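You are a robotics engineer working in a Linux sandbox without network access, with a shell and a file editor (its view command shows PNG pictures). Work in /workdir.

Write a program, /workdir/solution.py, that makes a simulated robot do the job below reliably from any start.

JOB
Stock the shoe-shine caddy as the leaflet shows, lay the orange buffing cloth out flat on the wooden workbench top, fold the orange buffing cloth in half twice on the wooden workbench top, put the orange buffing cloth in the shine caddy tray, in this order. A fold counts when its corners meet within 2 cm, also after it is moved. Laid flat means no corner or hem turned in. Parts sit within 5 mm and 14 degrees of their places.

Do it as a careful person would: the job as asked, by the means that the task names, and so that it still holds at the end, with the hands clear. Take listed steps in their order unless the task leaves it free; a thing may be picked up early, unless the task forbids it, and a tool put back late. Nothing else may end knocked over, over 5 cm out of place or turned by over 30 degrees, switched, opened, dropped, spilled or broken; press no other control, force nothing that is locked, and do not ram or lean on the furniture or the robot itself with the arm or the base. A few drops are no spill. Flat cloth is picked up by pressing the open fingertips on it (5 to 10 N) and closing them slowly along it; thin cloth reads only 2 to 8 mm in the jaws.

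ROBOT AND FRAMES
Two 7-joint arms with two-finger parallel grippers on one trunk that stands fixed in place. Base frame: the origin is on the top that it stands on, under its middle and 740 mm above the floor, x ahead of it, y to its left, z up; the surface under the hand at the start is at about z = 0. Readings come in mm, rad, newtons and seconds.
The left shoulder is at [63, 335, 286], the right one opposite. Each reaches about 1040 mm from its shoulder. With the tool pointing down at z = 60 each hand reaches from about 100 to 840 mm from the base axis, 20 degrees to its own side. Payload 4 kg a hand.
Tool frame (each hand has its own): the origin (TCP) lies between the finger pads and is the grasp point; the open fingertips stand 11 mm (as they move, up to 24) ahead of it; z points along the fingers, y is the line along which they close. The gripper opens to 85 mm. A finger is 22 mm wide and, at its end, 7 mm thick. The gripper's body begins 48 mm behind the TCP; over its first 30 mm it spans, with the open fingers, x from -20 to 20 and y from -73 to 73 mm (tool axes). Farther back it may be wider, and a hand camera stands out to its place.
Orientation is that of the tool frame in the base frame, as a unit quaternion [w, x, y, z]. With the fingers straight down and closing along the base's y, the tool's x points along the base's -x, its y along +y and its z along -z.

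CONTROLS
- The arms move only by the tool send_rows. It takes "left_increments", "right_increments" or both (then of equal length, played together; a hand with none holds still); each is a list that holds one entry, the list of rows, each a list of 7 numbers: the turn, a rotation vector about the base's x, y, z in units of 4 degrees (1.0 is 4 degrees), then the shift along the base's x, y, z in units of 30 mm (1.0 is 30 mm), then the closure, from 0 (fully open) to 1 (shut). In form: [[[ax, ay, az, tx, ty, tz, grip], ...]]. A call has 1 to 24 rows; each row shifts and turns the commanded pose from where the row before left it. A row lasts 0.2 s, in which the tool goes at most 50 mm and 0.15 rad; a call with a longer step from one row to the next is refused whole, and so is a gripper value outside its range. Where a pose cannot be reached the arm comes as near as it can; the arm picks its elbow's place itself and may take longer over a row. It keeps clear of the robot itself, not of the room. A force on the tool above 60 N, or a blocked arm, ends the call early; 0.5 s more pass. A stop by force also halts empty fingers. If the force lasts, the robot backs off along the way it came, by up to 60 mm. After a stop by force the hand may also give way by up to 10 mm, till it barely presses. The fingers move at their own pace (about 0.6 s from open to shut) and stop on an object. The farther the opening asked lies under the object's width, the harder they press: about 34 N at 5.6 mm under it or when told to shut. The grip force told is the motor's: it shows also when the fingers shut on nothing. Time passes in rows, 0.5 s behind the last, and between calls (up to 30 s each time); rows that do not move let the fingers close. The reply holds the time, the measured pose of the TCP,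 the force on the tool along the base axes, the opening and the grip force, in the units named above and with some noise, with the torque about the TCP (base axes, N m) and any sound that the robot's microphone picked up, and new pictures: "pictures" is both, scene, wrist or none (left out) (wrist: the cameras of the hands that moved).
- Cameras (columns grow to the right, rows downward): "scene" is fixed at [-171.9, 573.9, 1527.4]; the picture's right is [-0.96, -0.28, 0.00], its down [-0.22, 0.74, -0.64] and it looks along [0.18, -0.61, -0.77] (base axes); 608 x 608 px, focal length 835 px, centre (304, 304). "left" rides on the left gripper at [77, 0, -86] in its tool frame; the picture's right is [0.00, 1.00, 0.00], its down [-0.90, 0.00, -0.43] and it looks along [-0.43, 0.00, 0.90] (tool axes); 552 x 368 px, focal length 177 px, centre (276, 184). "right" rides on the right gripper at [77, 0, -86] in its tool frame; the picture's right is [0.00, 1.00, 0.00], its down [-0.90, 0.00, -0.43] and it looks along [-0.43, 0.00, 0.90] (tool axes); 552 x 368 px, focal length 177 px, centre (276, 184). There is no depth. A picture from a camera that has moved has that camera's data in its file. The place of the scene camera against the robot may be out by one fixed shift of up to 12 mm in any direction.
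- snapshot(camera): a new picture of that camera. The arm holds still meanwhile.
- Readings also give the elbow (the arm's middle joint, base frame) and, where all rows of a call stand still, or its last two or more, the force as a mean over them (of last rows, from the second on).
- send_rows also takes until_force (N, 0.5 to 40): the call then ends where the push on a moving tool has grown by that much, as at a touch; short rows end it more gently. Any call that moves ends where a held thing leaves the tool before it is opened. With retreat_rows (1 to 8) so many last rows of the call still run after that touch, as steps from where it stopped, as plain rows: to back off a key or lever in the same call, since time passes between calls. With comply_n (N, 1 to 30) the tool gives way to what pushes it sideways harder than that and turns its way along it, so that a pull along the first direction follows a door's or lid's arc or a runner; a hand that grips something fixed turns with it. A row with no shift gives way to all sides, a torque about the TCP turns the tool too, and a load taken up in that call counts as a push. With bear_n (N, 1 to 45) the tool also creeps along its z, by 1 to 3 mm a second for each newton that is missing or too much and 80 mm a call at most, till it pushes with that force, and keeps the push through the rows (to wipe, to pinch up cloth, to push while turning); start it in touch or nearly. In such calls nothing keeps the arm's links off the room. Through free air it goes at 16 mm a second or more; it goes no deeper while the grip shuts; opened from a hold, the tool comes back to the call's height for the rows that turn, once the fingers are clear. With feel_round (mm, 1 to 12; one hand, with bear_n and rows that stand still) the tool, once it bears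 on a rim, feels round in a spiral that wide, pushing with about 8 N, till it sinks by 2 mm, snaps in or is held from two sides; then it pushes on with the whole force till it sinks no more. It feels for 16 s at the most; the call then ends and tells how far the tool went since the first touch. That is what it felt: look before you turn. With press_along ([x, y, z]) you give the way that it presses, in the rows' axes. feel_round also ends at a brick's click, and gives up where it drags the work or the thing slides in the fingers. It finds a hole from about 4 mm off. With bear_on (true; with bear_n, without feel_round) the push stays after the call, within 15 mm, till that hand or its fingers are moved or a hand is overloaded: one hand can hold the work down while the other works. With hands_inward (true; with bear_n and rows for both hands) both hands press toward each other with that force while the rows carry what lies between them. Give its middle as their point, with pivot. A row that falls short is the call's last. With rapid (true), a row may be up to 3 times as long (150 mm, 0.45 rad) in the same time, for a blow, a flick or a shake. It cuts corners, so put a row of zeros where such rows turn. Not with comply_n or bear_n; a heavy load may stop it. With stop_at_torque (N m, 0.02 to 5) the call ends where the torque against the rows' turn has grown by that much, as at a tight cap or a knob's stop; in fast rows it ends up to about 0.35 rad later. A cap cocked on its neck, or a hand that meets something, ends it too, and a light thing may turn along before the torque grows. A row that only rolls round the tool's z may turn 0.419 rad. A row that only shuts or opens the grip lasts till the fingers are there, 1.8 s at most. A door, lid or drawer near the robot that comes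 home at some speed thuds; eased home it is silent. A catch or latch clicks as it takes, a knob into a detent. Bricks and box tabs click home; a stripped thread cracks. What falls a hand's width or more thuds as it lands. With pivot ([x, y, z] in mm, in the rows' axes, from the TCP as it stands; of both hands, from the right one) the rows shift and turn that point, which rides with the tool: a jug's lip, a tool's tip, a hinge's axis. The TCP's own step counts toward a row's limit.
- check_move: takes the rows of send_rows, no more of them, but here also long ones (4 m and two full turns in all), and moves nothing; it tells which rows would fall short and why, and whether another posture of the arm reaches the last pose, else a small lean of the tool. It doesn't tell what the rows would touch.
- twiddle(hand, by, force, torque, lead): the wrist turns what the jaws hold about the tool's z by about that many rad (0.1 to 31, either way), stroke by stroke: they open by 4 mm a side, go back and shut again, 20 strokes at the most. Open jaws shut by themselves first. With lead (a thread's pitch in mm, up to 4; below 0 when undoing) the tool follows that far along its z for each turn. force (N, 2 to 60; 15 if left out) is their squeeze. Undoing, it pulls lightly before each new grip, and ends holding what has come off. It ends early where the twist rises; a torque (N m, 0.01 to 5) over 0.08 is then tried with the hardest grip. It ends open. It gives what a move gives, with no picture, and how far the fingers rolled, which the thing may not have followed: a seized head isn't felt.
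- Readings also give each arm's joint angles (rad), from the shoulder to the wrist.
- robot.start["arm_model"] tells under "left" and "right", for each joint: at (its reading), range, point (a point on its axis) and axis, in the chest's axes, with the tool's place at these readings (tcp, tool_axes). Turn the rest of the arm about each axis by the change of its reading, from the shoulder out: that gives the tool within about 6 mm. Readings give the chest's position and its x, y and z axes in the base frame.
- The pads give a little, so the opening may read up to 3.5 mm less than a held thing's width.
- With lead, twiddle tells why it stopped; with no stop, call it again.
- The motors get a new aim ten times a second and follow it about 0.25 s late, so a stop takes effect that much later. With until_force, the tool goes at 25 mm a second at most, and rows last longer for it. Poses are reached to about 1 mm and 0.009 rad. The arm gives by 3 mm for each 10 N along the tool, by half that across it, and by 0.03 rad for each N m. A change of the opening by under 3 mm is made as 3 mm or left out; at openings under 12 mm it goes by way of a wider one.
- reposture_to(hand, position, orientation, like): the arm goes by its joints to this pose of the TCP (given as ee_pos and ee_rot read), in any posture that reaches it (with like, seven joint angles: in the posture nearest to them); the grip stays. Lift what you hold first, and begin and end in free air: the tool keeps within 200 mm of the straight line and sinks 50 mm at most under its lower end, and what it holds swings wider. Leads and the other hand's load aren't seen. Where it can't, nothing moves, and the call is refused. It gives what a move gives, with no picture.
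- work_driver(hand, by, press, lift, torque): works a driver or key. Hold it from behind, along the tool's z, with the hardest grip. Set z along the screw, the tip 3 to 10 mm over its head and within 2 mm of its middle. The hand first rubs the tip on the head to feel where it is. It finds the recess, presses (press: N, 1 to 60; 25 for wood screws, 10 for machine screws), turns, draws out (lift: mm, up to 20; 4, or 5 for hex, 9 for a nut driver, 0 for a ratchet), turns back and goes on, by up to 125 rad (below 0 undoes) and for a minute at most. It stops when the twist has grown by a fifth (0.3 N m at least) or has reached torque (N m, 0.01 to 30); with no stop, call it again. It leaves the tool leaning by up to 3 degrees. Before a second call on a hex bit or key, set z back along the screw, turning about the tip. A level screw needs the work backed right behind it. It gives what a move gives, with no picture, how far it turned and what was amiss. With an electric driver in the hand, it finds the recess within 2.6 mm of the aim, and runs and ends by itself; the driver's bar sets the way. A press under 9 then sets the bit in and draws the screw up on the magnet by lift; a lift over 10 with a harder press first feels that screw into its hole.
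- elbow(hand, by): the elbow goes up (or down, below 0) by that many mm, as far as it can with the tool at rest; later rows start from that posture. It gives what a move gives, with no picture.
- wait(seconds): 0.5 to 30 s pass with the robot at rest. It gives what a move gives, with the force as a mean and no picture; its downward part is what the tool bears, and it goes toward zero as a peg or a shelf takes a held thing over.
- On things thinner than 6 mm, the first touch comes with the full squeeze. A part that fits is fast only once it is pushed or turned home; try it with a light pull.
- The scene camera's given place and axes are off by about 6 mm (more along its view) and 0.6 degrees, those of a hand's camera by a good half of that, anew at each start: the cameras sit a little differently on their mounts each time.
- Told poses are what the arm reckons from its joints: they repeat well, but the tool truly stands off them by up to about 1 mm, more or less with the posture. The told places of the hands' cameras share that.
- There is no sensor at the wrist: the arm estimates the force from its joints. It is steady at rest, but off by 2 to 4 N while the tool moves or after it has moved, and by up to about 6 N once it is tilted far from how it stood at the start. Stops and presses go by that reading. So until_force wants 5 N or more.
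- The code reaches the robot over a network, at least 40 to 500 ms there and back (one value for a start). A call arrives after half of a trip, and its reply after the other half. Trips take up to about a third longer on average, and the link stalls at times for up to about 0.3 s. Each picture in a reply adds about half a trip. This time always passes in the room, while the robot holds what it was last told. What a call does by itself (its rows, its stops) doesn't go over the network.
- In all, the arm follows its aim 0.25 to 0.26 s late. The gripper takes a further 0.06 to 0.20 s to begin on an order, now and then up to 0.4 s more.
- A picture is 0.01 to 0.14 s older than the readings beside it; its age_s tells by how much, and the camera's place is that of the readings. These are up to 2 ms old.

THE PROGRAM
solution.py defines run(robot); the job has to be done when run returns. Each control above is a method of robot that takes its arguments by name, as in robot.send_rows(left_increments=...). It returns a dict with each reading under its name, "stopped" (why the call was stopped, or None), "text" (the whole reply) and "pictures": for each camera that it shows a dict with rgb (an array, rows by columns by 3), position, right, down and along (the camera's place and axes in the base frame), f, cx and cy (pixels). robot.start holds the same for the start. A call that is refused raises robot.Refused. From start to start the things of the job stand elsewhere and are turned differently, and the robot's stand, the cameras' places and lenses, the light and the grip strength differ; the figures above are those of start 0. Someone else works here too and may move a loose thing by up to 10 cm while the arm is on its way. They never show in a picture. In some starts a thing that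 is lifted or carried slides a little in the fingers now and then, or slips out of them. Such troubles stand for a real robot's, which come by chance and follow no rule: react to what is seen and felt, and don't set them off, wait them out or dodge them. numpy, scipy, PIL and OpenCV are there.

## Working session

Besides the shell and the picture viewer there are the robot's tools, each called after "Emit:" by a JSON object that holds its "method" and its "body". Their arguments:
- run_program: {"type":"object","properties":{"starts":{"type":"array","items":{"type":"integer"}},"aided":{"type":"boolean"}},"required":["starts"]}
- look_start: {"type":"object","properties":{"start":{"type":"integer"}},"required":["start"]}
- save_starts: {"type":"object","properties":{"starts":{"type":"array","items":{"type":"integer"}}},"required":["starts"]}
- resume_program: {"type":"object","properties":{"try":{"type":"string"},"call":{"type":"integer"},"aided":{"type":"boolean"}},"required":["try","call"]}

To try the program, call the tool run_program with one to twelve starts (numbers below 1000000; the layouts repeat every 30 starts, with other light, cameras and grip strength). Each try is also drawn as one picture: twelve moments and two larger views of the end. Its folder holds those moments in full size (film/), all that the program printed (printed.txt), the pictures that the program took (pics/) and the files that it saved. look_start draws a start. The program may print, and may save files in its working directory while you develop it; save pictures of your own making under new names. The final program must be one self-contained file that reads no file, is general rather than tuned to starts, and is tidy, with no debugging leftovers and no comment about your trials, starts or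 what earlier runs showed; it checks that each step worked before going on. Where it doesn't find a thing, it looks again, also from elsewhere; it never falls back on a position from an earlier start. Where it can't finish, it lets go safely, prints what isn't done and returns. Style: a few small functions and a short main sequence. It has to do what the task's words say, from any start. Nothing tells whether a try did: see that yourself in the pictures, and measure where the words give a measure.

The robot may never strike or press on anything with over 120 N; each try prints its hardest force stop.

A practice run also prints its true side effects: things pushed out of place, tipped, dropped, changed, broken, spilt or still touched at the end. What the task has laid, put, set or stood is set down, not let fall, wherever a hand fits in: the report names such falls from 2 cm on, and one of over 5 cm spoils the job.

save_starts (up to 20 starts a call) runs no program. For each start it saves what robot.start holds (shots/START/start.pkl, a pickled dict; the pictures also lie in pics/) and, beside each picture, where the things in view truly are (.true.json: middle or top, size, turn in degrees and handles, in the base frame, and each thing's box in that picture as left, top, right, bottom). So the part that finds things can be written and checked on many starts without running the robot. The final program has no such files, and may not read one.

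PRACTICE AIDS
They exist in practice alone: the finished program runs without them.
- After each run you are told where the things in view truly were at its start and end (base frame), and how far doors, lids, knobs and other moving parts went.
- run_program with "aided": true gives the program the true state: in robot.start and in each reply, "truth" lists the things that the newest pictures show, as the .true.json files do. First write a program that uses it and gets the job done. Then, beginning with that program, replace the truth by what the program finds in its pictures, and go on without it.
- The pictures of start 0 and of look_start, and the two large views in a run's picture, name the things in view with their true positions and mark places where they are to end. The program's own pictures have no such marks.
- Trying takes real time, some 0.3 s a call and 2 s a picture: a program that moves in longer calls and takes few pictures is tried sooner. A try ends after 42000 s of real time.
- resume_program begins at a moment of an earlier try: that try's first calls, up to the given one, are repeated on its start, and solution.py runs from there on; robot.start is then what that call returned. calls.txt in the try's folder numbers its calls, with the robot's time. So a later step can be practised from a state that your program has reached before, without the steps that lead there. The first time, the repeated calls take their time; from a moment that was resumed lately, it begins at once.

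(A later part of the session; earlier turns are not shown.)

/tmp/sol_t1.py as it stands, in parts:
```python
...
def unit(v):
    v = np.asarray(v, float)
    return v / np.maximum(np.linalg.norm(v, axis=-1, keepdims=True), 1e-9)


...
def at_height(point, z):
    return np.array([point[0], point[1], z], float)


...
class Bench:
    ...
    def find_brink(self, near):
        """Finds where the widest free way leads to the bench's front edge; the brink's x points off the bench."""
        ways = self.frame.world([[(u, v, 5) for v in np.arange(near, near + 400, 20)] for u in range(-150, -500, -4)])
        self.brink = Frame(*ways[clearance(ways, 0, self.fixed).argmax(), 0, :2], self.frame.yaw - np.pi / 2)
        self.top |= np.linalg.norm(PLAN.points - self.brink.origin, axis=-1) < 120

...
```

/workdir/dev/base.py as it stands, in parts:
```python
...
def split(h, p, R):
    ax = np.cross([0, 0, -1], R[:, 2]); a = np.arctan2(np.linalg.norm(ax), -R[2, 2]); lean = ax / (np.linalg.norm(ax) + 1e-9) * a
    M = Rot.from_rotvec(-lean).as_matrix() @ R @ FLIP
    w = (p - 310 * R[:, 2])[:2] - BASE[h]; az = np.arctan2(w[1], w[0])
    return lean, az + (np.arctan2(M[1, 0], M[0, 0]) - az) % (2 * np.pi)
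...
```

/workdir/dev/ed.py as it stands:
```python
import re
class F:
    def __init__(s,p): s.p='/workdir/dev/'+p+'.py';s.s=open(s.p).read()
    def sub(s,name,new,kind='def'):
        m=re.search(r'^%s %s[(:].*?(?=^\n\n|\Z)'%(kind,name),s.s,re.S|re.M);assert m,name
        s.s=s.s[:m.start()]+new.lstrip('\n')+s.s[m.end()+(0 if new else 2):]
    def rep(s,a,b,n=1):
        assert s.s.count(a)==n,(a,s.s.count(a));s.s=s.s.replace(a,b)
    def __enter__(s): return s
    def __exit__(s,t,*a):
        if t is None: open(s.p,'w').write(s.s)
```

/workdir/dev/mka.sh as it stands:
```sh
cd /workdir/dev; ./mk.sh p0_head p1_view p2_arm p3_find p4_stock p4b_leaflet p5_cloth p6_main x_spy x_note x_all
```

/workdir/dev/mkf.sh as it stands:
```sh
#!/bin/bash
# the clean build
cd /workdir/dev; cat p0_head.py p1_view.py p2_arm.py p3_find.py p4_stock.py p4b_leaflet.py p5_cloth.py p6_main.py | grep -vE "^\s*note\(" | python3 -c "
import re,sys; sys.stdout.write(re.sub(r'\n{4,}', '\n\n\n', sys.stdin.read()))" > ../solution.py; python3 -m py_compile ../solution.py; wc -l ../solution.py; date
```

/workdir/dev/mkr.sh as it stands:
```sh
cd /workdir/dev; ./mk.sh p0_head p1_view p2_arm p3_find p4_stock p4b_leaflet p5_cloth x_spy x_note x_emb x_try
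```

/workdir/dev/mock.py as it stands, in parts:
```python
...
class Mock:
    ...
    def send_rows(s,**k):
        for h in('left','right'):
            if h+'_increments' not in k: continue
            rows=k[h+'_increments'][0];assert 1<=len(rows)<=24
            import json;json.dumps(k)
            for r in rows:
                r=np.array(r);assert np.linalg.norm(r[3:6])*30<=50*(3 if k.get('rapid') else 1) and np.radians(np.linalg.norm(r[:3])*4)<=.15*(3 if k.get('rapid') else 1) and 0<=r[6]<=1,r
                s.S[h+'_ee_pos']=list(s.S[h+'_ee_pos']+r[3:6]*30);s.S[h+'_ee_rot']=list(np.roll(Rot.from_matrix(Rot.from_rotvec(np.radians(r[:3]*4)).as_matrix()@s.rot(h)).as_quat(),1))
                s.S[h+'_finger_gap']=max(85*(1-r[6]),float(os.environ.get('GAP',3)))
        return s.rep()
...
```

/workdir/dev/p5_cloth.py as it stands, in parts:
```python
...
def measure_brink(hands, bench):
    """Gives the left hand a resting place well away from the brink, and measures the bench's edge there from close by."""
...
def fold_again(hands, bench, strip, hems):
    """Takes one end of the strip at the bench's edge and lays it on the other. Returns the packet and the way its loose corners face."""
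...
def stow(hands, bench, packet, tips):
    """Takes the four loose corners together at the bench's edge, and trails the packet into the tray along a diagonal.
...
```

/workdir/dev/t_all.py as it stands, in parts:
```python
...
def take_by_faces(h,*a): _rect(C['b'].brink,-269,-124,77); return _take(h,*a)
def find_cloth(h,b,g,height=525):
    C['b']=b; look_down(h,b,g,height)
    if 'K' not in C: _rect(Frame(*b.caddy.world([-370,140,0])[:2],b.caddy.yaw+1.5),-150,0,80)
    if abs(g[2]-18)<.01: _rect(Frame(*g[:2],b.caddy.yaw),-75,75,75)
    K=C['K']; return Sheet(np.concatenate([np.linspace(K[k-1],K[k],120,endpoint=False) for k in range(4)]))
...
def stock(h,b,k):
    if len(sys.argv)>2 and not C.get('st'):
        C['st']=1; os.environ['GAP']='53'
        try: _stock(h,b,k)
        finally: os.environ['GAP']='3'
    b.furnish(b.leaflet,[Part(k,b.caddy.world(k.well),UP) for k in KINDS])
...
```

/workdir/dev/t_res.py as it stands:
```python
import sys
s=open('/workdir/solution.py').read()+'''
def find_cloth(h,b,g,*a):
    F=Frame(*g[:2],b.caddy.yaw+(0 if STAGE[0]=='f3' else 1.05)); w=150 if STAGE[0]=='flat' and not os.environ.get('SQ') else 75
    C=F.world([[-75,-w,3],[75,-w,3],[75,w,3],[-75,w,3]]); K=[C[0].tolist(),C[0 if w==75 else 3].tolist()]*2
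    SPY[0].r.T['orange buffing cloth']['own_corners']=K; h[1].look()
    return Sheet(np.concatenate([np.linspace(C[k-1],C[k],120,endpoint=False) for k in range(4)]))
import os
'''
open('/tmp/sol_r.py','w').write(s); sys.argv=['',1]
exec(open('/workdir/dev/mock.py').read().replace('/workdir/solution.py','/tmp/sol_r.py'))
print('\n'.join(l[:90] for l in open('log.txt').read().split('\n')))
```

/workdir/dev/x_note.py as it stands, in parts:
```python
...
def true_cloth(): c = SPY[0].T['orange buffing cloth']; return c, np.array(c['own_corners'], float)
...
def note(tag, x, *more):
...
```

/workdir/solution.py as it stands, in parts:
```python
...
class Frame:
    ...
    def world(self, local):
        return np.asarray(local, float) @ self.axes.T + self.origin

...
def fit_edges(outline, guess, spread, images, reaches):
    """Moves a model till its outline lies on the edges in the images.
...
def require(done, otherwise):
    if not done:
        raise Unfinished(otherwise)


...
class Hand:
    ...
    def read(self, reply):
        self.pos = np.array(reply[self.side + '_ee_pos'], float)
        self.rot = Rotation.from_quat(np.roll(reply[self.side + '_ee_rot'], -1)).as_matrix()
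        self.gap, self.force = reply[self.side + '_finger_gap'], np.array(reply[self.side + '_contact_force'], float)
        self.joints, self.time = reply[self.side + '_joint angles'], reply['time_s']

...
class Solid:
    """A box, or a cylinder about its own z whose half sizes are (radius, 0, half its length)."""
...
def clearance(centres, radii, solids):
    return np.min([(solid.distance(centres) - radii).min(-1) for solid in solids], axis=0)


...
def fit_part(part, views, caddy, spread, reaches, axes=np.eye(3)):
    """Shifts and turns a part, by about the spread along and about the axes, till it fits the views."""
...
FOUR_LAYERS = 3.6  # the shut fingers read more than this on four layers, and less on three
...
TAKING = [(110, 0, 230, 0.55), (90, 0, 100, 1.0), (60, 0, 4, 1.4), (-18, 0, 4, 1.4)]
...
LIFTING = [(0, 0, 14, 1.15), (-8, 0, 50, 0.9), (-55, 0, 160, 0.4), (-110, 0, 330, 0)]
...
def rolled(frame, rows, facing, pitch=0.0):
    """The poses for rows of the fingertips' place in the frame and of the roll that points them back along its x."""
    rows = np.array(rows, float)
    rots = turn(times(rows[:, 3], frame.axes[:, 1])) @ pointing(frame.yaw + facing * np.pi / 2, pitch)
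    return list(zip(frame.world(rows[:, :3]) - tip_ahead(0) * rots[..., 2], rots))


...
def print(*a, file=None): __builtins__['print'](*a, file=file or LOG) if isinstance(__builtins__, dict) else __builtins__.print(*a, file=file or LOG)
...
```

```bash
cd /workdir/dev; sed -i "s/os.environ.get('GAP',3)/os.environ.get('GAP',4)/" mock.py; sed -i "s/os.environ\['GAP'\]='3'/os.environ['GAP']='4'/" t_all.py
bash mka.sh; (python3 t_all.py 1 | tail -24 | cut -c1-90) & (python3 t_all.py 2 > /tmp/o2.txt); wait; tail -5 /tmp/o2.txt | cut -c1-100
cat > x_try.py <<'E'
def trial(spy, hands, bench):
    bench.frame = bench.caddy; bench.find_brink(-207); measure_brink(hands, bench)
    sheet = find_cloth(hands, bench, bench.middle); note('f1', sheet, bench.brink); STAGE[0] = 'f2'
    hems = unit(at_height(true_cloth()[1].mean(0) - sheet.middle, 0))
    stow(hands, bench, *fold_again(hands, bench, sheet, hems))
E
bash mkr.sh; python3 t_res.py | tail -12
```

```text
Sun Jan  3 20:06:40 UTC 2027
12 f2 t212 share 0.24 sides [145, 154, 145, 154] blunt [0, 0, 0, 0] rag 0 | open
caddy 218 [[-7.2, -1.7, 0.0], [-6.0, -1.7, 0.0]] 0.43 [-6.8, -1.7]
caddy 224 [[-0.9, 1.0, 0.0], [-0.8, 1.0, 0.0]] 0.61 [-1.1, 0.3]
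13 slid t235 share 0.24 sides [154, 145, 154, 145] blunt [0, 0, 0, 0] rag 0 | op
14 slid t249 share 0.24 sides [154, 145, 154, 145] blunt [0, 0, 0, 0] rag 0 | op
15 f3 t264 share 0.24 sides [150, 150, 150, 150] blunt [0, 0, 0, 0] rag 0 | open
DONE 264
brink [-369.0, -202.3, 0.0] [1.0]
  carry t271 r lane [-329, 453] 90 m 45 gaps [4.0]
16 d t284 share 1.00 sides [315, 294, 315, 294] blunt [0, 0, 0, 0] rag 0 | open 
  carry t290 lr lane [-394, 270] 150 m 178 gaps [4.0, 4.0]
17 f1 t298 share 0.50 sides [294, 157, 294, 157] blunt [0, 0, 0, 0] rag 0 | open
18 slid t307 share 0.50 sides [294, 157, 294, 157] blunt [0, 0, 0, 0] rag 0 | op
19 slid t321 share 0.50 sides [294, 157, 294, 157] blunt [0, 0, 0, 0] rag 0 | op
20 f2 t331 share 0.24 sides [145, 154, 145, 154] blunt [0, 0, 0, 0] rag 0 | open
caddy 337 [[-5.0, 0.1, 0.0], [-5.5, 0.1, 0.0]] 0.38 [-6.3, 0.1]
caddy 343 [[-0.0, 0.0, 0.0], [-0.0, 0.0, 0.0]] 0.61 [-1.1, 0.3]
21 slid t354 share 0.24 sides [154, 145, 154, 145] blunt [0, 0, 0, 0] rag 0 | op
22 slid t368 share 0.24 sides [154, 145, 154, 145] blunt [0, 0, 0, 0] rag 0 | op
23 f3 t383 share 0.24 sides [150, 150, 150, 150] blunt [0, 0, 0, 0] rag 0 | open
DONE again 383
The caddy is stocked, and the folded cloth lies in its tray.
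end 394

23 f3 t394 share 0.24 sides [150, 150, 150, 150] blunt [0, 0, 0, 0] rag 0 | open
DONE again 394
The caddy is stocked, and the folded cloth lies in its tray.
end 405

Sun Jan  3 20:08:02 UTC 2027
6 slid t55 share 0.24 sides [150, 150, 150, 150] blunt [0, 0, 0, 0] rag 0 | open 0.23 top 
7 slid t66 share 0.24 sides [150, 150, 150, 150] blunt [0, 0, 0, 0] rag 0 | open 0.23 top 
8 slid t77 share 0.24 sides [150, 150, 150, 150] blunt [0, 0, 0, 0] rag 0 | open 0.23 top 
   ~~~~~~~~~~^^^^^^^^^^^^^^^^^^^^^^^^^^^
  File "/tmp/sol_r.py", line 1794, in fold_again
    frame, behind, depth = bring_to_brink(hands, bench, strip, hem_side * np.cross(hems, U
                           ~~~~~~~~~~~~~~^^^^^^^^^^^^^^^^^^^^^^^^^^^^^^^^^^^^^^^^^^^^^^^^^
  File "/tmp/sol_r.py", line 1745, in bring_to_brink
    raise Unfinished('the folded cloth does not slide to the edge of the bench')
<run_path>.Unfinished: the folded cloth does not slide to the edge of the bench
```

Emit:
{"method": "resume_program", "body": {"try": "045_start9", "call": 321, "aided": true}}

```text
start 9: the program ran to its end; ended at 976 s after 93 calls; force stops 0; side effects: buffing cloth is still touched; picture: runs/059_start9/film.png
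truly, at the start (base frame, mm): black polish tin middle [36.0, -776.0, 21.0], turned 72.0 degrees; tan polish tin middle [112.0, -725.0, 24.0], turned 175.0 degrees; leather cream bottle middle [215.0, -791.0, 36.0], turned -152.0 degrees; polish dauber middle [221.0, -690.0, 55.0], turned -12.0 degrees; orange buffing cloth middle [212.0, -175.0, 21.0], its own corners [[167.0, -143.0, 1.0], [114.0, -197.0, 26.0], [273.0, -159.0, 8.0], [276.0, -106.0, 2.0]], 23% lying open; wooden workbench top top [340.0, -340.0, 0.0], turned -90.0 degrees; shine caddy tray top [181.0, -535.0, 18.0], turned -90.0 degrees; blue work t-shirt middle [482.0, 143.0, 44.0], its own corners (two of the hem, then the upper outer ends) [[388.0, 135.0, 4.0], [492.0, 161.0, 2.0], [401.0, 14.0, 12.0], [413.0, 202.0, 1.0]], the middle of its top edge [592.0, 111.0, 4.0], 12% lying open; shining board middle [145.0, -590.0, 6.0], turned -90.0 degrees; wooden shine caddy middle [145.0, -535.0, 28.0], turned -90.0 degrees; caddy leaflet middle [494.0, -399.0, 133.0], turned -85.0 degrees
truly, at the end (base frame, mm): black polish tin middle [34.0, -461.0, 30.0], turned 173.0 degrees; tan polish tin middle [34.0, -524.0, 30.0], turned 157.0 degrees; leather cream bottle middle [34.0, -580.0, 54.0], turned -170.0 degrees; polish dauber middle [34.0, -622.0, 61.0], turned -69.0 degrees; orange buffing cloth middle [40.0, -164.0, 240.0], its own corners [[39.0, -162.0, 346.0], [38.0, -167.0, 343.0], [38.0, -160.0, 340.0], [39.0, -155.0, 336.0]], 9% lying open; wooden workbench top top [340.0, -340.0, 0.0], turned -90.0 degrees; shine caddy tray top [181.0, -535.0, 18.0], turned -90.0 degrees; blue work t-shirt middle [482.0, 143.0, 44.0], its own corners (two of the hem, then the upper outer ends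) [[388.0, 135.0, 4.0], [492.0, 161.0, 2.0], [401.0, 14.0, 12.0], [413.0, 202.0, 1.0]], the middle of its top edge [592.0, 111.0, 4.0], 12% lying open
```

```bash
cd /workdir/runs/059_start9; sed 's/, /,/g' log.txt | cut -c1-220 | tail -22; grep -E "take_by|stow" moves.txt | tail -8 | sed 's/, /,/g; s/ q\[.*//'; ls pics | tail -4
```

```text
brink [-370.0,-205.6,0.0] [1.0]
1 f1 t762 share 0.49 sides [154,296,156,292] blunt [1,3,3,3] rag 2 | open 0.51 top 17 [[-370,135,6],[-518,-118,9],[-527,-116,1],[-379,142,1]] spread [12,12]
2 slid t787 share 0.49 sides [154,293,157,291] blunt [1,2,3,4] rag 4 | open 0.5 top 16 [[-201,-76,6],[-493,-80,9],[-496,-71,1],[-201,-64,1]] spread [12,13]
3 slid t820 share 0.47 sides [290,155,276,156] blunt [8,4,3,2] rag 6 | open 0.5 top 16 [[24,-85,-1],[-267,-83,9],[-269,-74,1],[20,-74,-12]] spread [12,16]
  ! 824.2 right hand would fall short: row 7 (row 7: the arm would meet the robot's body; short by 12.0 mm and 0.105 rad; another posture of the arm reaches the last pose)
  at grip [6,-18,4] [[24,-86,8],[-267,-83,9],[-269,-74,1],[25,-73,-5]] 294 2.5
  at f2 [-252,-14,15] [[-274,-81,14],[-268,-83,8],[-270,-75,1],[-269,-71,29]] 28 2.5
4 f2 t860 share 0.25 sides [144,154,148,159] blunt [7,1,4,5] rag 4 | open 0.25 top 41 [[-274,-81,9],[-269,-84,5],[-270,-75,1],[-271,-69,14]] spread 18
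caddy 877 [[-1.0,-0.6,0.0],[-0.8,-0.6,0.0]] 0.69 [-1.2,-0.1]
5 slid t915 share 0.25 sides [149,158,145,155] blunt [3,4,5,1] rag 3 | open 0.26 top 38 [[-88,-3,9],[-89,2,5],[-95,-5,1],[-100,-10,15]] spread 18
6 slid t951 share 0.24 sides [147,160,146,150] blunt [4,4,5,1] rag 3 | open 0.26 top 37 [[29,-2,8],[28,3,3],[22,-4,-2],[18,-8,14]] spread 18
  at grip [13,-1,5] [[31,-1,8],[29,4,7],[23,-4,6],[21,-8,7]] 14 3.2
take_by_faces(right,[rolled(frame,rows,facing) for facing in (1,-1)],bench.solids) and right.gap > FOUR_LAYERS,
    ~~~~~~~^^^^^^^^^^^^^^^^^^^^^^^^^^^^^^^^^^^^^^^^^^^^^^^^^^^^^^^^^^^^^^^^^^^^^^^^^^^^^^^^^^^^^^^^^^^^^^^^^^^^^^^^^^^^^^^^^^^^^
            'the four corners did not come up together')
            ^^^^^^^^^^^^^^^^^^^^^^^^^^^^^^^^^^^^^^^^^^^^
  File "solution.py",line 211,in require
    raise Unfinished(otherwise)
<run_path>.Unfinished: the four corners did not come up together

86 954.2 swing<take_by_faces repo   r[-193.6,-163.9,250.5] F[1,0,1] g85.1
87 954.2 can_move<take_by_faces chec  
88 957.6 follow<take_by_faces send   r[-155.7,-162.1,7.7] F[2,2,0] g85.1
89 959.1 follow<take_by_faces send   r[-77.4,-162.9,8.6] F[1,2,-1] g85.1
90 968.1 shut_upward<take_by_faces send   r[-97.2,-163.8,9.0] F[4,3,0] g3.2
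92 973.8 follow<take_by_faces send   r[6.6,-162.3,267.9] F[2,-1,-2] g3.2
93 975.4 follow<take_by_faces send   r[38.5,-162.8,354.0] F[1,-2,-3] g3.2
# take_by_faces(right,[rolled(frame,rows,facing) for facing in (1,-1)],bench.solids) and right.gap > FOUR_LAYERS,
459_right.json
459_right.png
465_right.json
465_right.png
```

```bash
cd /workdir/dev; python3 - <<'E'
from ed import F
with F('p5_cloth') as f:
    f.rep('''along a diagonal.

    The grip is so shallow that a corner which lies 2 cm short of the others is missed, and the fingers tell.
    """
''', '''along a diagonal."""
''')
    f.rep('''    rows = np.add(TAKING + LIFTING, [depth - 21, 0, 0, 0])
    require(take_by_faces(right, [rolled(frame, rows, facing) for facing in (1, -1)], bench.solids) and right.gap > FOUR_LAYERS,
            'the four''', '''    require(take_by_faces(right, [rolled(frame, TAKING + LIFTING, facing) for facing in (1, -1)], bench.solids)
            and right.gap > FOUR_LAYERS, 'the four''')
    f.rep("(by,), quality = fit_edges(", "(by,), _ = fit_edges(")
    f.rep("brink.world([by, 0, 0])), quality)", "brink.world([by, 0, 0])), _)")
with F('p4_stock') as f:
    f.rep("SLAB = Solid([0, 0, -500], [3000, 3000, 500])\n", "")
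with F('p2_arm') as f:
    f.rep("def clearance(centres", "SLAB = Solid([0, 0, -500], [3000, 3000, 500])\n\n\ndef clearance(centres")
E
bash mkf.sh; cat > lint.py <<'E'
import ast,re,builtins
s=open('/workdir/solution.py').read(); t=ast.parse(s)
for n in ast.walk(t):
    if isinstance(n,(ast.FunctionDef,ast.ClassDef)) and len(re.findall(r'\b'+n.name+r'\b',s))<2 and n.name!='run': print('unused',n.name)
    if isinstance(n,ast.FunctionDef):
        st={x.id for x in ast.walk(n) if isinstance(x,ast.Name) and isinstance(x.ctx,ast.Store)}|{a.arg for a in n.args.args}; ld={x.id for x in ast.walk(n) if isinstance(x,ast.Name) and isinstance(x.ctx,ast.Load)}
        if st-ld-{'_','self'}: print(n.name,st-ld-{'_','self'})
top={x.id for n in t.body if isinstance(n,ast.Assign) for x in ast.walk(n) if isinstance(x,ast.Name) and isinstance(x.ctx,ast.Store)}|{a.asname or a.name for n in t.body if isinstance(n,(ast.Import,ast.ImportFrom)) for a in n.names}
print('unused top',[k for k in top if len(re.findall(r'\b'+k+r'\b',s))<2])
known=top|set(dir(builtins))|{x.id for x in ast.walk(t) if isinstance(x,ast.Name) and isinstance(x.ctx,ast.Store)}|{x.arg for x in ast.walk(t) if isinstance(x,ast.arg)}|{n.name for n in ast.walk(t) if isinstance(n,(ast.FunctionDef,ast.ClassDef,ast.ExceptHandler))}
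print('unknown',{x.id for x in ast.walk(t) if isinstance(x,ast.Name)}-known, 'longest',max(map(len,s.split('\n'))))
E
python3 lint.py; grep -nE "truth|note\(|open\(|pickle" ../solution.py; python3 t_all.py 1 stock | tail -3 & python3 t_all.py 2 | tail -3; wait
```

```text
1845 ../solution.py
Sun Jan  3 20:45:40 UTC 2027
pick_up {'alone'}
unused top []
unknown set() longest 155
Beginning again, since the corners of the first fold do not meet.
The caddy is stocked, and the folded cloth lies in its tray.
calls 289 cpu 75
Beginning again, since the corners of the first fold do not meet.
The caddy is stocked, and the folded cloth lies in its tray.
calls 445 cpu 112
```

```bash
cd /workdir/dev; python3 - <<'E'
from ed import F
with F('p4_stock') as f:
    f.rep("    alone, quality = fit_part(part, [view], bench.caddy, spread, (6, 4, 3, 2))\n", "    quality = fit_part(part, [view], bench.caddy, spread, (6, 4, 3, 2))[1]\n")
    f.rep("[alone, seen]", "[seen]")
E
bash mkf.sh; python3 lint.py; python3 t_all.py 1 stock | tail -2; cp ../solution.py clean060.py
```

```text
1845 ../solution.py
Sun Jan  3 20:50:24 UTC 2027
unused top []
unknown set() longest 155
The caddy is stocked, and the folded cloth lies in its tray.
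calls 445 cpu 78
```

Emit:
{"method": "run_program", "body": {"starts": [63,64,65,66,67,68,69,70,71,72,73,74]}}

```text
start 63: the program ran to its end; ended at 7189 s after 2833 calls; force stops 0; side effects: none; picture: runs/060_start63/film.png
truly, at the start (base frame, mm): black polish tin middle [13.0, -775.0, 21.0], turned -149.0 degrees; tan polish tin middle [138.0, -784.0, 19.0], turned -27.0 degrees; leather cream bottle middle [117.0, -712.0, 48.0], turned -90.0 degrees; polish dauber middle [232.0, -752.0, 55.0], turned 76.0 degrees; orange buffing cloth middle [254.0, -198.0, 18.0], its own corners [[209.0, -168.0, 1.0], [153.0, -216.0, 11.0], [315.0, -169.0, 1.0], [297.0, -103.0, 2.0]], 22% lying open; wooden workbench top top [340.0, -340.0, 0.0], turned -90.0 degrees; shine caddy tray top [181.0, -535.0, 18.0], turned -90.0 degrees; caddy leaflet middle [442.0, -398.0, 133.0], turned -90.0 degrees; wooden shine caddy middle [145.0, -535.0, 28.0], turned -90.0 degrees; blue work t-shirt middle [482.0, 143.0, 44.0], its own corners (two of the hem, then the upper outer ends) [[388.0, 135.0, 4.0], [492.0, 162.0, 2.0], [401.0, 14.0, 12.0], [413.0, 202.0, 1.0]], the middle of its top edge [592.0, 111.0, 4.0], 12% lying open; shining board middle [145.0, -590.0, 6.0], turned -90.0 degrees
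truly, at the end (base frame, mm): black polish tin middle [34.0, -460.0, 30.0], turned -37.0 degrees; tan polish tin middle [35.0, -526.0, 30.0], turned 25.0 degrees; leather cream bottle middle [34.0, -579.0, 54.0], turned -90.0 degrees; polish dauber middle [36.0, -622.0, 61.0], turned 35.0 degrees; orange buffing cloth middle [363.0, -131.0, 9.0], its own corners [[337.0, -301.0, 1.0], [493.0, -172.0, 1.0], [454.0, -58.0, 4.0], [329.0, -85.0, 1.0]], 42% lying open; wooden workbench top top [340.0, -340.0, 0.0], turned -90.0 degrees; shine caddy tray top [181.0, -535.0, 18.0], turned -90.0 degrees; caddy leaflet middle [455.0, -396.0, 133.0], turned -78.0 degrees; blue work t-shirt middle [482.0, 143.0, 44.0], its own corners (two of the hem, then the upper outer ends) [[388.0, 135.0, 4.0], [492.0, 162.0, 2.0], [401.0, 14.0, 12.0], [413.0, 202.0, 1.0]], the middle of its top edge [592.0, 111.0, 4.0], 12% lying open
Beginning again, since the second fold did not come off.
Not done: the cloth does not lie flat, and it is not folded and in the tray.

start 64: the program ran to its end; ended at 1469 s after 635 calls; force stops 0; side effects: none; picture: runs/060_start64/film.png
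truly, at the start (base frame, mm): black polish tin middle [-7.0, -734.0, 24.0], turned -136.0 degrees; tan polish tin middle [171.0, -735.0, 24.0], turned 16.0 degrees; leather cream bottle middle [101.0, -732.0, 48.0], turned 78.0 degrees; polish dauber middle [260.0, -726.0, 55.0], turned -9.0 degrees; orange buffing cloth middle [218.0, -194.0, 19.0], its own corners [[175.0, -154.0, 1.0], [120.0, -196.0, 22.0], [293.0, -180.0, 3.0], [304.0, -129.0, 11.0]], 25% lying open; wooden workbench top top [340.0, -340.0, 0.0], turned -90.0 degrees; shine caddy tray top [181.0, -535.0, 18.0], turned -90.0 degrees; shining board middle [145.0, -590.0, 6.0], turned -90.0 degrees; wooden shine caddy middle [145.0, -535.0, 28.0], turned -90.0 degrees; blue work t-shirt middle [482.0, 143.0, 44.0], its own corners (two of the hem, then the upper outer ends) [[388.0, 135.0, 4.0], [492.0, 161.0, 2.0], [401.0, 14.0, 12.0], [413.0, 202.0, 1.0]], the middle of its top edge [592.0, 111.0, 4.0], 12% lying open; caddy leaflet middle [487.0, -371.0, 133.0], turned -102.0 degrees
truly, at the end (base frame, mm): black polish tin middle [37.0, -460.0, 30.0], turned -156.0 degrees; tan polish tin middle [35.0, -524.0, 30.0], turned 6.0 degrees; leather cream bottle middle [36.0, -579.0, 54.0], turned 65.0 degrees; polish dauber middle [35.0, -621.0, 61.0], turned -48.0 degrees; orange buffing cloth middle [186.0, -542.0, 22.0], its own corners [[257.0, -618.0, 19.0], [256.0, -617.0, 21.0], [262.0, -608.0, 21.0], [258.0, -609.0, 24.0]], 27% lying open; wooden workbench top top [340.0, -340.0, 0.0], turned -90.0 degrees; shine caddy tray top [181.0, -535.0, 18.0], turned -90.0 degrees; caddy leaflet middle [500.0, -377.0, 133.0], turned -90.0 degrees; blue work t-shirt middle [482.0, 143.0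, 44.0], its own corners (two of the hem, then the upper outer ends) [[388.0, 135.0, 4.0], [492.0, 161.0, 2.0], [401.0, 14.0, 12.0], [413.0, 202.0, 1.0]], the middle of its top edge [592.0, 111.0, 4.0], 12% lying open
The caddy is stocked, and the folded cloth lies in its tray.

start 65: the program ran to its end; ended at 5358 s after 2005 calls; force stops 0; side effects: none; picture: runs/060_start65/film.png
truly, at the start (base frame, mm): black polish tin middle [-2.0, -763.0, 24.0], turned -179.0 degrees; tan polish tin middle [172.0, -764.0, 24.0], turned -26.0 degrees; leather cream bottle middle [78.0, -786.0, 36.0], turned -23.0 degrees; polish dauber middle [293.0, -745.0, 55.0], turned -72.0 degrees; orange buffing cloth middle [203.0, -126.0, 20.0], its own corners [[145.0, -83.0, 1.0], [104.0, -150.0, 32.0], [241.0, -98.0, 15.0], [267.0, -46.0, 9.0]], 22% lying open; wooden workbench top top [340.0, -340.0, 0.0], turned -90.0 degrees; shine caddy tray top [181.0, -535.0, 18.0], turned -90.0 degrees; blue work t-shirt middle [482.0, 143.0, 44.0], its own corners (two of the hem, then the upper outer ends) [[388.0, 135.0, 4.0], [492.0, 162.0, 2.0], [401.0, 14.0, 12.0], [413.0, 202.0, 1.0]], the middle of its top edge [592.0, 111.0, 4.0], 12% lying open; caddy leaflet middle [492.0, -364.0, 133.0], turned -79.0 degrees; wooden shine caddy middle [145.0, -535.0, 28.0], turned -90.0 degrees
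truly, at the end (base frame, mm): black polish tin middle [35.0, -461.0, 30.0], turned 161.0 degrees; tan polish tin middle [34.0, -524.0, 30.0], turned 33.0 degrees; leather cream bottle middle [35.0, -578.0, 54.0], turned -33.0 degrees; polish dauber middle [35.0, -623.0, 61.0], turned -112.0 degrees; orange buffing cloth middle [191.0, -531.0, 23.0], its own corners [[262.0, -453.0, 23.0], [261.0, -456.0, 25.0], [257.0, -454.0, 25.0], [250.0, -462.0, 28.0]], 26% lying open; wooden workbench top top [340.0, -340.0, 0.0], turned -90.0 degrees; shine caddy tray top [181.0, -535.0, 18.0], turned -90.0 degrees; caddy leaflet middle [495.0, -368.0, 133.0], turned -79.0 degrees; blue work t-shirt middle [482.0, 143.0, 44.0], its own corners (two of the hem, then the upper outer ends) [[388.0, 135.0, 4.0], [492.0, 162.0, 2.0], [397.0, 15.0, 12.0], [413.0, 202.0, 1.0]], the middle of its top edge [592.0, 111.0, 4.0], 12% lying open
Beginning again, since the four corners did not come up together.
Beginning again, since the corners of the second fold do not meet.
The caddy is stocked, and the folded cloth lies in its tray.

start 66: the program ran to its end; ended at 1378 s after 539 calls; force stops 0; side effects: none; picture: runs/060_start66/film.png
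truly, at the start (base frame, mm): black polish tin middle [494.0, -815.0, 21.0], turned 24.0 degrees; tan polish tin middle [602.0, -718.0, 19.0], turned -134.0 degrees; leather cream bottle middle [545.0, -688.0, 48.0], turned -138.0 degrees; polish dauber middle [649.0, -616.0, 55.0], turned 86.0 degrees; orange buffing cloth middle [173.0, -191.0, 18.0], its own corners [[116.0, -192.0, 1.0], [118.0, -275.0, 15.0], [204.0, -126.0, 1.0], [125.0, -85.0, 2.0]], 22% lying open; wooden workbench top top [410.0, -283.0, 0.0], turned -45.0 degrees; shine caddy tray top [436.0, -533.0, 18.0], turned -45.0 degrees; caddy leaflet middle [523.0, -228.0, 133.0], turned -41.0 degrees; wooden shine caddy middle [410.0, -558.0, 28.0], turned -45.0 degrees; shining board middle [449.0, -597.0, 6.0], turned -45.0 degrees
truly, at the end (base frame, mm): black polish tin middle [279.0, -584.0, 30.0], turned 65.0 degrees; tan polish tin middle [325.0, -628.0, 30.0], turned -93.0 degrees; leather cream bottle middle [364.0, -667.0, 54.0], turned -148.0 degrees; polish dauber middle [394.0, -698.0, 61.0], turned 66.0 degrees; orange buffing cloth middle [440.0, -524.0, 22.0], its own corners [[435.0, -420.0, 21.0], [437.0, -422.0, 25.0], [437.0, -423.0, 31.0], [436.0, -419.0, 20.0]], 26% lying open; wooden workbench top top [410.0, -283.0, 0.0], turned -45.0 degrees; shine caddy tray top [436.0, -533.0, 18.0], turned -45.0 degrees; caddy leaflet middle [532.0, -220.0, 133.0], turned -31.0 degrees; blue work t-shirt middle [169.0, 159.0, 44.0], its own corners (two of the hem, then the upper outer ends) [[108.0, 87.0, 4.0], [163.0, 180.0, 2.0], [203.0, 11.0, 12.0], [78.0, 152.0, 1.0]], the middle of its top edge [270.0, 214.0, 4.0], 12% lying open
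The caddy is stocked, and the folded cloth lies in its tray.

start 67: the program ran to its end; ended at 2591 s after 901 calls; force stops 0; side effects: none; picture: runs/060_start67/film.png
truly, at the start (base frame, mm): black polish tin middle [52.0, -732.0, 24.0], turned -83.0 degrees; tan polish tin middle [125.0, -794.0, 12.0], turned -97.0 degrees; leather cream bottle middle [158.0, -720.0, 48.0], turned -101.0 degrees; polish dauber middle [285.0, -720.0, 55.0], turned 178.0 degrees; orange buffing cloth middle [229.0, -167.0, 20.0], its own corners [[191.0, -127.0, 1.0], [135.0, -191.0, 21.0], [256.0, -125.0, 5.0], [277.0, -70.0, 1.0]], 18% lying open; wooden workbench top top [340.0, -340.0, 0.0], turned -90.0 degrees; shine caddy tray top [181.0, -535.0, 18.0], turned -90.0 degrees; caddy leaflet middle [457.0, -445.0, 133.0], turned -93.0 degrees; blue work t-shirt middle [482.0, 143.0, 44.0], its own corners (two of the hem, then the upper outer ends) [[388.0, 135.0, 4.0], [492.0, 161.0, 2.0], [401.0, 14.0, 12.0], [413.0, 202.0, 1.0]], the middle of its top edge [592.0, 111.0, 4.0], 12% lying open; wooden shine caddy middle [145.0, -535.0, 28.0], turned -90.0 degrees; shining board middle [145.0, -590.0, 6.0], turned -90.0 degrees
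truly, at the end (base frame, mm): black polish tin middle [35.0, -458.0, 30.0], turned -112.0 degrees; tan polish tin middle [35.0, -524.0, 30.0], turned -128.0 degrees; leather cream bottle middle [34.0, -578.0, 54.0], turned -110.0 degrees; polish dauber middle [36.0, -622.0, 61.0], turned 138.0 degrees; orange buffing cloth middle [190.0, -530.0, 24.0], its own corners [[262.0, -458.0, 28.0], [264.0, -459.0, 21.0], [265.0, -458.0, 19.0], [259.0, -460.0, 29.0]], 25% lying open; wooden workbench top top [340.0, -340.0, 0.0], turned -90.0 degrees; shine caddy tray top [181.0, -535.0, 18.0], turned -90.0 degrees; caddy leaflet middle [465.0, -451.0, 133.0], turned -91.0 degrees; blue work t-shirt middle [482.0, 142.0, 44.0], its own corners (two of the hem, then the upper outer ends) [[388.0, 135.0, 4.0], [492.0, 161.0, 2.0], [408.0, 3.0, 8.0], [413.0, 202.0, 1.0]], the middle of its top edge [592.0, 111.0, 4.0], 12% lying open
Beginning again, since the cloth does not lie neatly in the tray.
The caddy is stocked, and the folded cloth lies in its tray.

start 68: the program ran to its end; ended at 1764 s after 737 calls; force stops 0; side effects: none; picture: runs/060_start68/film.png
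truly, at the start (base frame, mm): black polish tin middle [5.0, -698.0, 24.0], turned 142.0 degrees; tan polish tin middle [98.0, -798.0, 12.0], turned 63.0 degrees; leather cream bottle middle [93.0, -717.0, 48.0], turned 1.0 degrees; polish dauber middle [231.0, -811.0, 13.0], turned -1.0 degrees; orange buffing cloth middle [208.0, -179.0, 20.0], its own corners [[169.0, -154.0, 1.0], [117.0, -224.0, 10.0], [251.0, -134.0, 19.0], [269.0, -74.0, 10.0]], 20% lying open; wooden workbench top top [340.0, -340.0, 0.0], turned -90.0 degrees; shine caddy tray top [181.0, -535.0, 18.0], turned -90.0 degrees; blue work t-shirt middle [482.0, 143.0, 44.0], its own corners (two of the hem, then the upper outer ends) [[388.0, 135.0, 4.0], [492.0, 161.0, 2.0], [401.0, 14.0, 12.0], [413.0, 202.0, 1.0]], the middle of its top edge [592.0, 111.0, 4.0], 12% lying open; caddy leaflet middle [429.0, -290.0, 133.0], turned -90.0 degrees; shining board middle [145.0, -590.0, 6.0], turned -90.0 degrees; wooden shine caddy middle [145.0, -535.0, 28.0], turned -90.0 degrees
truly, at the end (base frame, mm): black polish tin middle [34.0, -461.0, 30.0], turned 121.0 degrees; tan polish tin middle [34.0, -524.0, 30.0], turned 80.0 degrees; leather cream bottle middle [35.0, -579.0, 54.0], turned -8.0 degrees; polish dauber middle [34.0, -622.0, 61.0], turned -129.0 degrees; orange buffing cloth middle [187.0, -534.0, 22.0], its own corners [[257.0, -461.0, 24.0], [256.0, -472.0, 36.0], [255.0, -452.0, 22.0], [256.0, -455.0, 23.0]], 26% lying open; wooden workbench top top [340.0, -340.0, 0.0], turned -90.0 degrees; shine caddy tray top [181.0, -535.0, 18.0], turned -90.0 degrees; caddy leaflet middle [434.0, -297.0, 133.0], turned -87.0 degrees; blue work t-shirt middle [482.0, 143.0, 44.0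], its own corners (two of the hem, then the upper outer ends) [[388.0, 135.0, 4.0], [492.0, 161.0, 2.0], [401.0, 14.0, 12.0], [413.0, 202.0, 1.0]], the middle of its top edge [592.0, 111.0, 4.0], 12% lying open
The caddy is stocked, and the folded cloth lies in its tray.

start 69: the program ran to its end; ended at 7350 s after 2757 calls; force stops 0; side effects: none; picture: runs/060_start69/film.png
truly, at the start (base frame, mm): black polish tin middle [36.0, -776.0, 21.0], turned 72.0 degrees; tan polish tin middle [112.0, -725.0, 24.0], turned 175.0 degrees; leather cream bottle middle [215.0, -791.0, 36.0], turned -152.0 degrees; polish dauber middle [221.0, -690.0, 55.0], turned -12.0 degrees; orange buffing cloth middle [212.0, -175.0, 21.0], its own corners [[167.0, -143.0, 1.0], [114.0, -197.0, 26.0], [273.0, -159.0, 8.0], [276.0, -106.0, 2.0]], 23% lying open; wooden workbench top top [340.0, -340.0, 0.0], turned -90.0 degrees; shine caddy tray top [181.0, -535.0, 18.0], turned -90.0 degrees; blue work t-shirt middle [482.0, 143.0, 44.0], its own corners (two of the hem, then the upper outer ends) [[388.0, 135.0, 4.0], [492.0, 161.0, 2.0], [401.0, 14.0, 12.0], [413.0, 202.0, 1.0]], the middle of its top edge [592.0, 111.0, 4.0], 12% lying open; shining board middle [145.0, -590.0, 6.0], turned -90.0 degrees; wooden shine caddy middle [145.0, -535.0, 28.0], turned -90.0 degrees
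truly, at the end (base frame, mm): black polish tin middle [36.0, -461.0, 30.0], turned -177.0 degrees; tan polish tin middle [36.0, -524.0, 30.0], turned 157.0 degrees; leather cream bottle middle [35.0, -579.0, 54.0], turned -163.0 degrees; polish dauber middle [36.0, -621.0, 61.0], turned -53.0 degrees; orange buffing cloth middle [377.0, -154.0, 8.0], its own corners [[181.0, -101.0, 1.0], [418.0, -35.0, 19.0], [505.0, -192.0, 2.0], [389.0, -288.0, 11.0]], 59% lying open; wooden workbench top top [340.0, -340.0, 0.0], turned -90.0 degrees; shine caddy tray top [181.0, -535.0, 18.0], turned -90.0 degrees; caddy leaflet middle [497.0, -405.0, 133.0], turned -84.0 degrees; blue work t-shirt middle [482.0, 142.0, 44.0], its own corners (two of the hem, then the upper outer ends) [[388.0, 135.0, 4.0], [492.0, 161.0, 2.0], [404.0, 5.0, 12.0], [413.0, 202.0, 1.0]], the middle of its top edge [592.0, 111.0, 4.0], 12% lying open
Not done: the cloth does not lie flat, and it is not folded and in the tray.

start 70: the program ran to its end; ended at 4302 s after 1457 calls; force stops 0; side effects: none; picture: runs/060_start70/film.png
truly, at the start (base frame, mm): black polish tin middle [4.0, -754.0, 24.0], turned -16.0 degrees; tan polish tin middle [135.0, -725.0, 24.0], turned 140.0 degrees; leather cream bottle middle [142.0, -799.0, 36.0], turned 75.0 degrees; polish dauber middle [247.0, -808.0, 13.0], turned 179.0 degrees; orange buffing cloth middle [161.0, -176.0, 21.0], its own corners [[117.0, -160.0, 1.0], [69.0, -229.0, 11.0], [207.0, -127.0, 14.0], [218.0, -66.0, 7.0]], 20% lying open; wooden workbench top top [340.0, -340.0, 0.0], turned -90.0 degrees; shine caddy tray top [181.0, -535.0, 18.0], turned -90.0 degrees; caddy leaflet middle [503.0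, -382.0, 133.0], turned -105.0 degrees; blue work t-shirt middle [482.0, 143.0, 44.0], its own corners (two of the hem, then the upper outer ends) [[388.0, 135.0, 4.0], [492.0, 161.0, 2.0], [401.0, 14.0, 12.0], [413.0, 202.0, 1.0]], the middle of its top edge [592.0, 111.0, 4.0], 12% lying open; wooden shine caddy middle [145.0, -535.0, 28.0], turned -90.0 degrees; shining board middle [145.0, -590.0, 6.0], turned -90.0 degrees
truly, at the end (base frame, mm): black polish tin middle [35.0, -460.0, 30.0], turned -38.0 degrees; tan polish tin middle [35.0, -523.0, 30.0], turned 110.0 degrees; leather cream bottle middle [35.0, -580.0, 54.0], turned 66.0 degrees; polish dauber middle [34.0, -621.0, 61.0], turned -175.0 degrees; orange buffing cloth middle [192.0, -533.0, 23.0], its own corners [[261.0, -456.0, 20.0], [253.0, -456.0, 21.0], [257.0, -461.0, 40.0], [263.0, -461.0, 19.0]], 27% lying open; wooden workbench top top [340.0, -340.0, 0.0], turned -90.0 degrees; shine caddy tray top [181.0, -535.0, 18.0], turned -90.0 degrees; caddy leaflet middle [513.0, -389.0, 133.0], turned -98.0 degrees; blue work t-shirt middle [482.0, 142.0, 44.0], its own corners (two of the hem, then the upper outer ends) [[388.0, 135.0, 4.0], [492.0, 161.0, 2.0], [402.0, 11.0, 10.0], [413.0, 202.0, 1.0]], the middle of its top edge [592.0, 111.0, 4.0], 12% lying open
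The caddy is stocked, and the folded cloth lies in its tray.

start 71: the program ran to its end; ended at 1780 s after 726 calls; force stops 0; side effects: none; picture: runs/060_start71/film.png
truly, at the start (base frame, mm): black polish tin middle [46.0, -776.0, 21.0], turned -132.0 degrees; tan polish tin middle [220.0, -779.0, 20.0], turned 137.0 degrees; leather cream bottle middle [117.0, -712.0, 48.0], turned -90.0 degrees; polish dauber middle [209.0, -682.0, 55.0], turned -142.0 degrees; orange buffing cloth middle [231.0, -113.0, 19.0], its own corners [[185.0, -89.0, 1.0], [132.0, -158.0, 12.0], [264.0, -84.0, 14.0], [299.0, -24.0, 7.0]], 22% lying open; wooden workbench top top [340.0, -340.0, 0.0], turned -90.0 degrees; shine caddy tray top [181.0, -535.0, 18.0], turned -90.0 degrees; blue work t-shirt middle [482.0, 143.0, 44.0], its own corners (two of the hem, then the upper outer ends) [[388.0, 135.0, 4.0], [492.0, 161.0, 2.0], [401.0, 14.0, 12.0], [413.0, 202.0, 1.0]], the middle of its top edge [592.0, 111.0, 4.0], 12% lying open; shining board middle [145.0, -590.0, 6.0], turned -90.0 degrees; wooden shine caddy middle [145.0, -535.0, 28.0], turned -90.0 degrees
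truly, at the end (base frame, mm): black polish tin middle [34.0, -460.0, 30.0], turned -20.0 degrees; tan polish tin middle [35.0, -524.0, 30.0], turned 15.0 degrees; leather cream bottle middle [35.0, -579.0, 54.0], turned -100.0 degrees; polish dauber middle [35.0, -622.0, 61.0], turned 179.0 degrees; orange buffing cloth middle [181.0, -542.0, 22.0], its own corners [[252.0, -610.0, 24.0], [252.0, -617.0, 19.0], [256.0, -612.0, 19.0], [258.0, -612.0, 20.0]], 26% lying open; wooden workbench top top [340.0, -340.0, 0.0], turned -90.0 degrees; shine caddy tray top [181.0, -535.0, 18.0], turned -90.0 degrees; caddy leaflet middle [447.0, -440.0, 133.0], turned -87.0 degrees; blue work t-shirt middle [482.0, 143.0, 44.0], its own corners (two of the hem, then the upper outer ends) [[388.0, 135.0, 4.0], [492.0, 161.0, 2.0], [401.0, 14.0, 12.0], [413.0, 202.0, 1.0]], the middle of its top edge [592.0, 111.0, 4.0], 12% lying open
Beginning again, since the corners of the second fold do not meet.
The caddy is stocked, and the folded cloth lies in its tray.

start 72: the program ran to its end; ended at 7117 s after 2510 calls; force stops 0; side effects: none; picture: runs/060_start72/film.png
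truly, at the start (base frame, mm): black polish tin middle [459.0, -760.0, 24.0], turned -45.0 degrees; tan polish tin middle [552.0, -648.0, 24.0], turned 9.0 degrees; leather cream bottle middle [560.0, -793.0, 36.0], turned -106.0 degrees; polish dauber middle [691.0, -554.0, 13.0], turned -67.0 degrees; orange buffing cloth middle [216.0, -225.0, 23.0], its own corners [[162.0, -225.0, 1.0], [163.0, -310.0, 12.0], [217.0, -160.0, 25.0], [189.0, -111.0, 1.0]], 21% lying open; wooden workbench top top [410.0, -283.0, 0.0], turned -45.0 degrees; shine caddy tray top [436.0, -533.0, 18.0], turned -45.0 degrees; caddy leaflet middle [441.0, -165.0, 133.0], turned -46.0 degrees; wooden shine caddy middle [410.0, -559.0, 28.0], turned -45.0 degrees; shining board middle [449.0, -598.0, 6.0], turned -45.0 degrees; blue work t-shirt middle [169.0, 159.0, 44.0], its own corners (two of the hem, then the upper outer ends) [[108.0, 87.0, 4.0], [163.0, 180.0, 2.0], [203.0, 11.0, 12.0], [78.0, 152.0, 1.0]], the middle of its top edge [270.0, 214.0, 4.0], 12% lying open
truly, at the end (base frame, mm): black polish tin middle [280.0, -584.0, 30.0], turned -49.0 degrees; tan polish tin middle [325.0, -629.0, 30.0], turned -11.0 degrees; leather cream bottle middle [363.0, -666.0, 54.0], turned -116.0 degrees; polish dauber middle [395.0, -699.0, 61.0], turned -132.0 degrees; orange buffing cloth middle [252.0, -8.0, 10.0], its own corners [[84.0, 13.0, 1.0], [275.0, 122.0, 1.0], [377.0, 41.0, 12.0], [258.0, -130.0, 1.0]], 41% lying open; wooden workbench top top [410.0, -283.0, 0.0], turned -45.0 degrees; shine caddy tray top [436.0, -533.0, 18.0], turned -45.0 degrees; caddy leaflet middle [448.0, -169.0, 133.0], turned -43.0 degrees; blue work t-shirt middle [169.0, 159.0, 44.0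], its own corners (two of the hem, then the upper outer ends) [[108.0, 87.0, 4.0], [163.0, 180.0, 2.0], [198.0, 18.0, 13.0], [78.0, 152.0, 1.0]], the middle of its top edge [270.0, 214.0, 4.0], 12% lying open
Not done: the cloth does not lie flat, and it is not folded and in the tray.

start 73: the program ran to its end; ended at 2824 s after 1067 calls; force stops 0; side effects: none; picture: runs/060_start73/film.png
truly, at the start (base frame, mm): black polish tin middle [-7.0, -694.0, 24.0], turned 161.0 degrees; tan polish tin middle [200.0, -712.0, 24.0], turned -90.0 degrees; leather cream bottle middle [135.0, -785.0, 36.0], turned -176.0 degrees; polish dauber middle [261.0, -750.0, 55.0], turned -116.0 degrees; orange buffing cloth middle [148.0, -151.0, 22.0], its own corners [[98.0, -114.0, 1.0], [46.0, -181.0, 14.0], [187.0, -109.0, 22.0], [185.0, -49.0, 1.0]], 21% lying open; wooden workbench top top [340.0, -340.0, 0.0], turned -90.0 degrees; shine caddy tray top [181.0, -535.0, 18.0], turned -90.0 degrees; blue work t-shirt middle [482.0, 143.0, 44.0], its own corners (two of the hem, then the upper outer ends) [[388.0, 135.0, 4.0], [492.0, 161.0, 2.0], [401.0, 14.0, 12.0], [413.0, 202.0, 1.0]], the middle of its top edge [592.0, 111.0, 4.0], 12% lying open; caddy leaflet middle [461.0, -346.0, 133.0], turned -93.0 degrees; shining board middle [145.0, -590.0, 6.0], turned -90.0 degrees; wooden shine caddy middle [145.0, -535.0, 28.0], turned -90.0 degrees
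truly, at the end (base frame, mm): black polish tin middle [28.0, -464.0, 30.0], turned 141.0 degrees; tan polish tin middle [28.0, -528.0, 30.0], turned -91.0 degrees; leather cream bottle middle [29.0, -582.0, 54.0], turned 163.0 degrees; polish dauber middle [29.0, -626.0, 61.0], turned -156.0 degrees; orange buffing cloth middle [177.0, -548.0, 24.0], its own corners [[256.0, -615.0, 35.0], [247.0, -618.0, 32.0], [248.0, -615.0, 33.0], [242.0, -611.0, 19.0]], 26% lying open; wooden workbench top top [340.0, -340.0, 0.0], turned -90.0 degrees; shine caddy tray top [175.0, -540.0, 18.0], turned -90.0 degrees; caddy leaflet middle [468.0, -350.0, 133.0], turned -92.0 degrees; blue work t-shirt middle [482.0, 142.0, 44.0], its own corners (two of the hem, then the upper outer ends) [[388.0, 135.0, 4.0], [492.0, 161.0, 2.0], [401.0, 13.0, 12.0], [413.0, 202.0, 1.0]], the middle of its top edge [592.0, 111.0, 4.0], 12% lying open
The caddy is stocked, and the folded cloth lies in its tray.

start 74: the program ran to its end; ended at 1305 s after 539 calls; force stops 0; side effects: none; picture: runs/060_start74/film.png
truly, at the start (base frame, mm): black polish tin middle [37.0, -775.0, 21.0], turned 145.0 degrees; tan polish tin middle [148.0, -704.0, 24.0], turned -91.0 degrees; leather cream bottle middle [178.0, -834.0, 18.0], turned -179.0 degrees; polish dauber middle [269.0, -810.0, 13.0], turned 177.0 degrees; orange buffing cloth middle [194.0, -175.0, 22.0], its own corners [[150.0, -146.0, 1.0], [88.0, -205.0, 17.0], [286.0, -167.0, 1.0], [268.0, -118.0, 1.0]], 23% lying open; wooden workbench top top [340.0, -340.0, 0.0], turned -90.0 degrees; shine caddy tray top [181.0, -535.0, 18.0], turned -90.0 degrees; blue work t-shirt middle [482.0, 143.0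, 44.0], its own corners (two of the hem, then the upper outer ends) [[388.0, 135.0, 4.0], [492.0, 161.0, 2.0], [401.0, 14.0, 12.0], [413.0, 202.0, 1.0]], the middle of its top edge [592.0, 111.0, 4.0], 12% lying open; shining board middle [145.0, -590.0, 6.0], turned -90.0 degrees; caddy leaflet middle [494.0, -370.0, 133.0], turned -85.0 degrees; wooden shine caddy middle [145.0, -535.0, 28.0], turned -90.0 degrees
truly, at the end (base frame, mm): black polish tin middle [35.0, -461.0, 30.0], turned -107.0 degrees; tan polish tin middle [34.0, -525.0, 30.0], turned -120.0 degrees; leather cream bottle middle [35.0, -579.0, 54.0], turned 54.0 degrees; polish dauber middle [35.0, -623.0, 61.0], turned 15.0 degrees; orange buffing cloth middle [189.0, -528.0, 23.0], its own corners [[261.0, -454.0, 24.0], [255.0, -459.0, 27.0], [255.0, -453.0, 19.0], [260.0, -455.0, 22.0]], 25% lying open; wooden workbench top top [340.0, -340.0, 0.0], turned -90.0 degrees; shine caddy tray top [181.0, -535.0, 18.0], turned -90.0 degrees; caddy leaflet middle [497.0, -374.0, 133.0], turned -85.0 degrees; blue work t-shirt middle [482.0, 143.0, 44.0], its own corners (two of the hem, then the upper outer ends) [[388.0, 135.0, 4.0], [492.0, 161.0, 2.0], [401.0, 14.0, 12.0], [413.0, 202.0, 1.0]], the middle of its top edge [592.0, 111.0, 4.0], 12% lying open
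The caddy is stocked, and the folded cloth lies in its tray.
```

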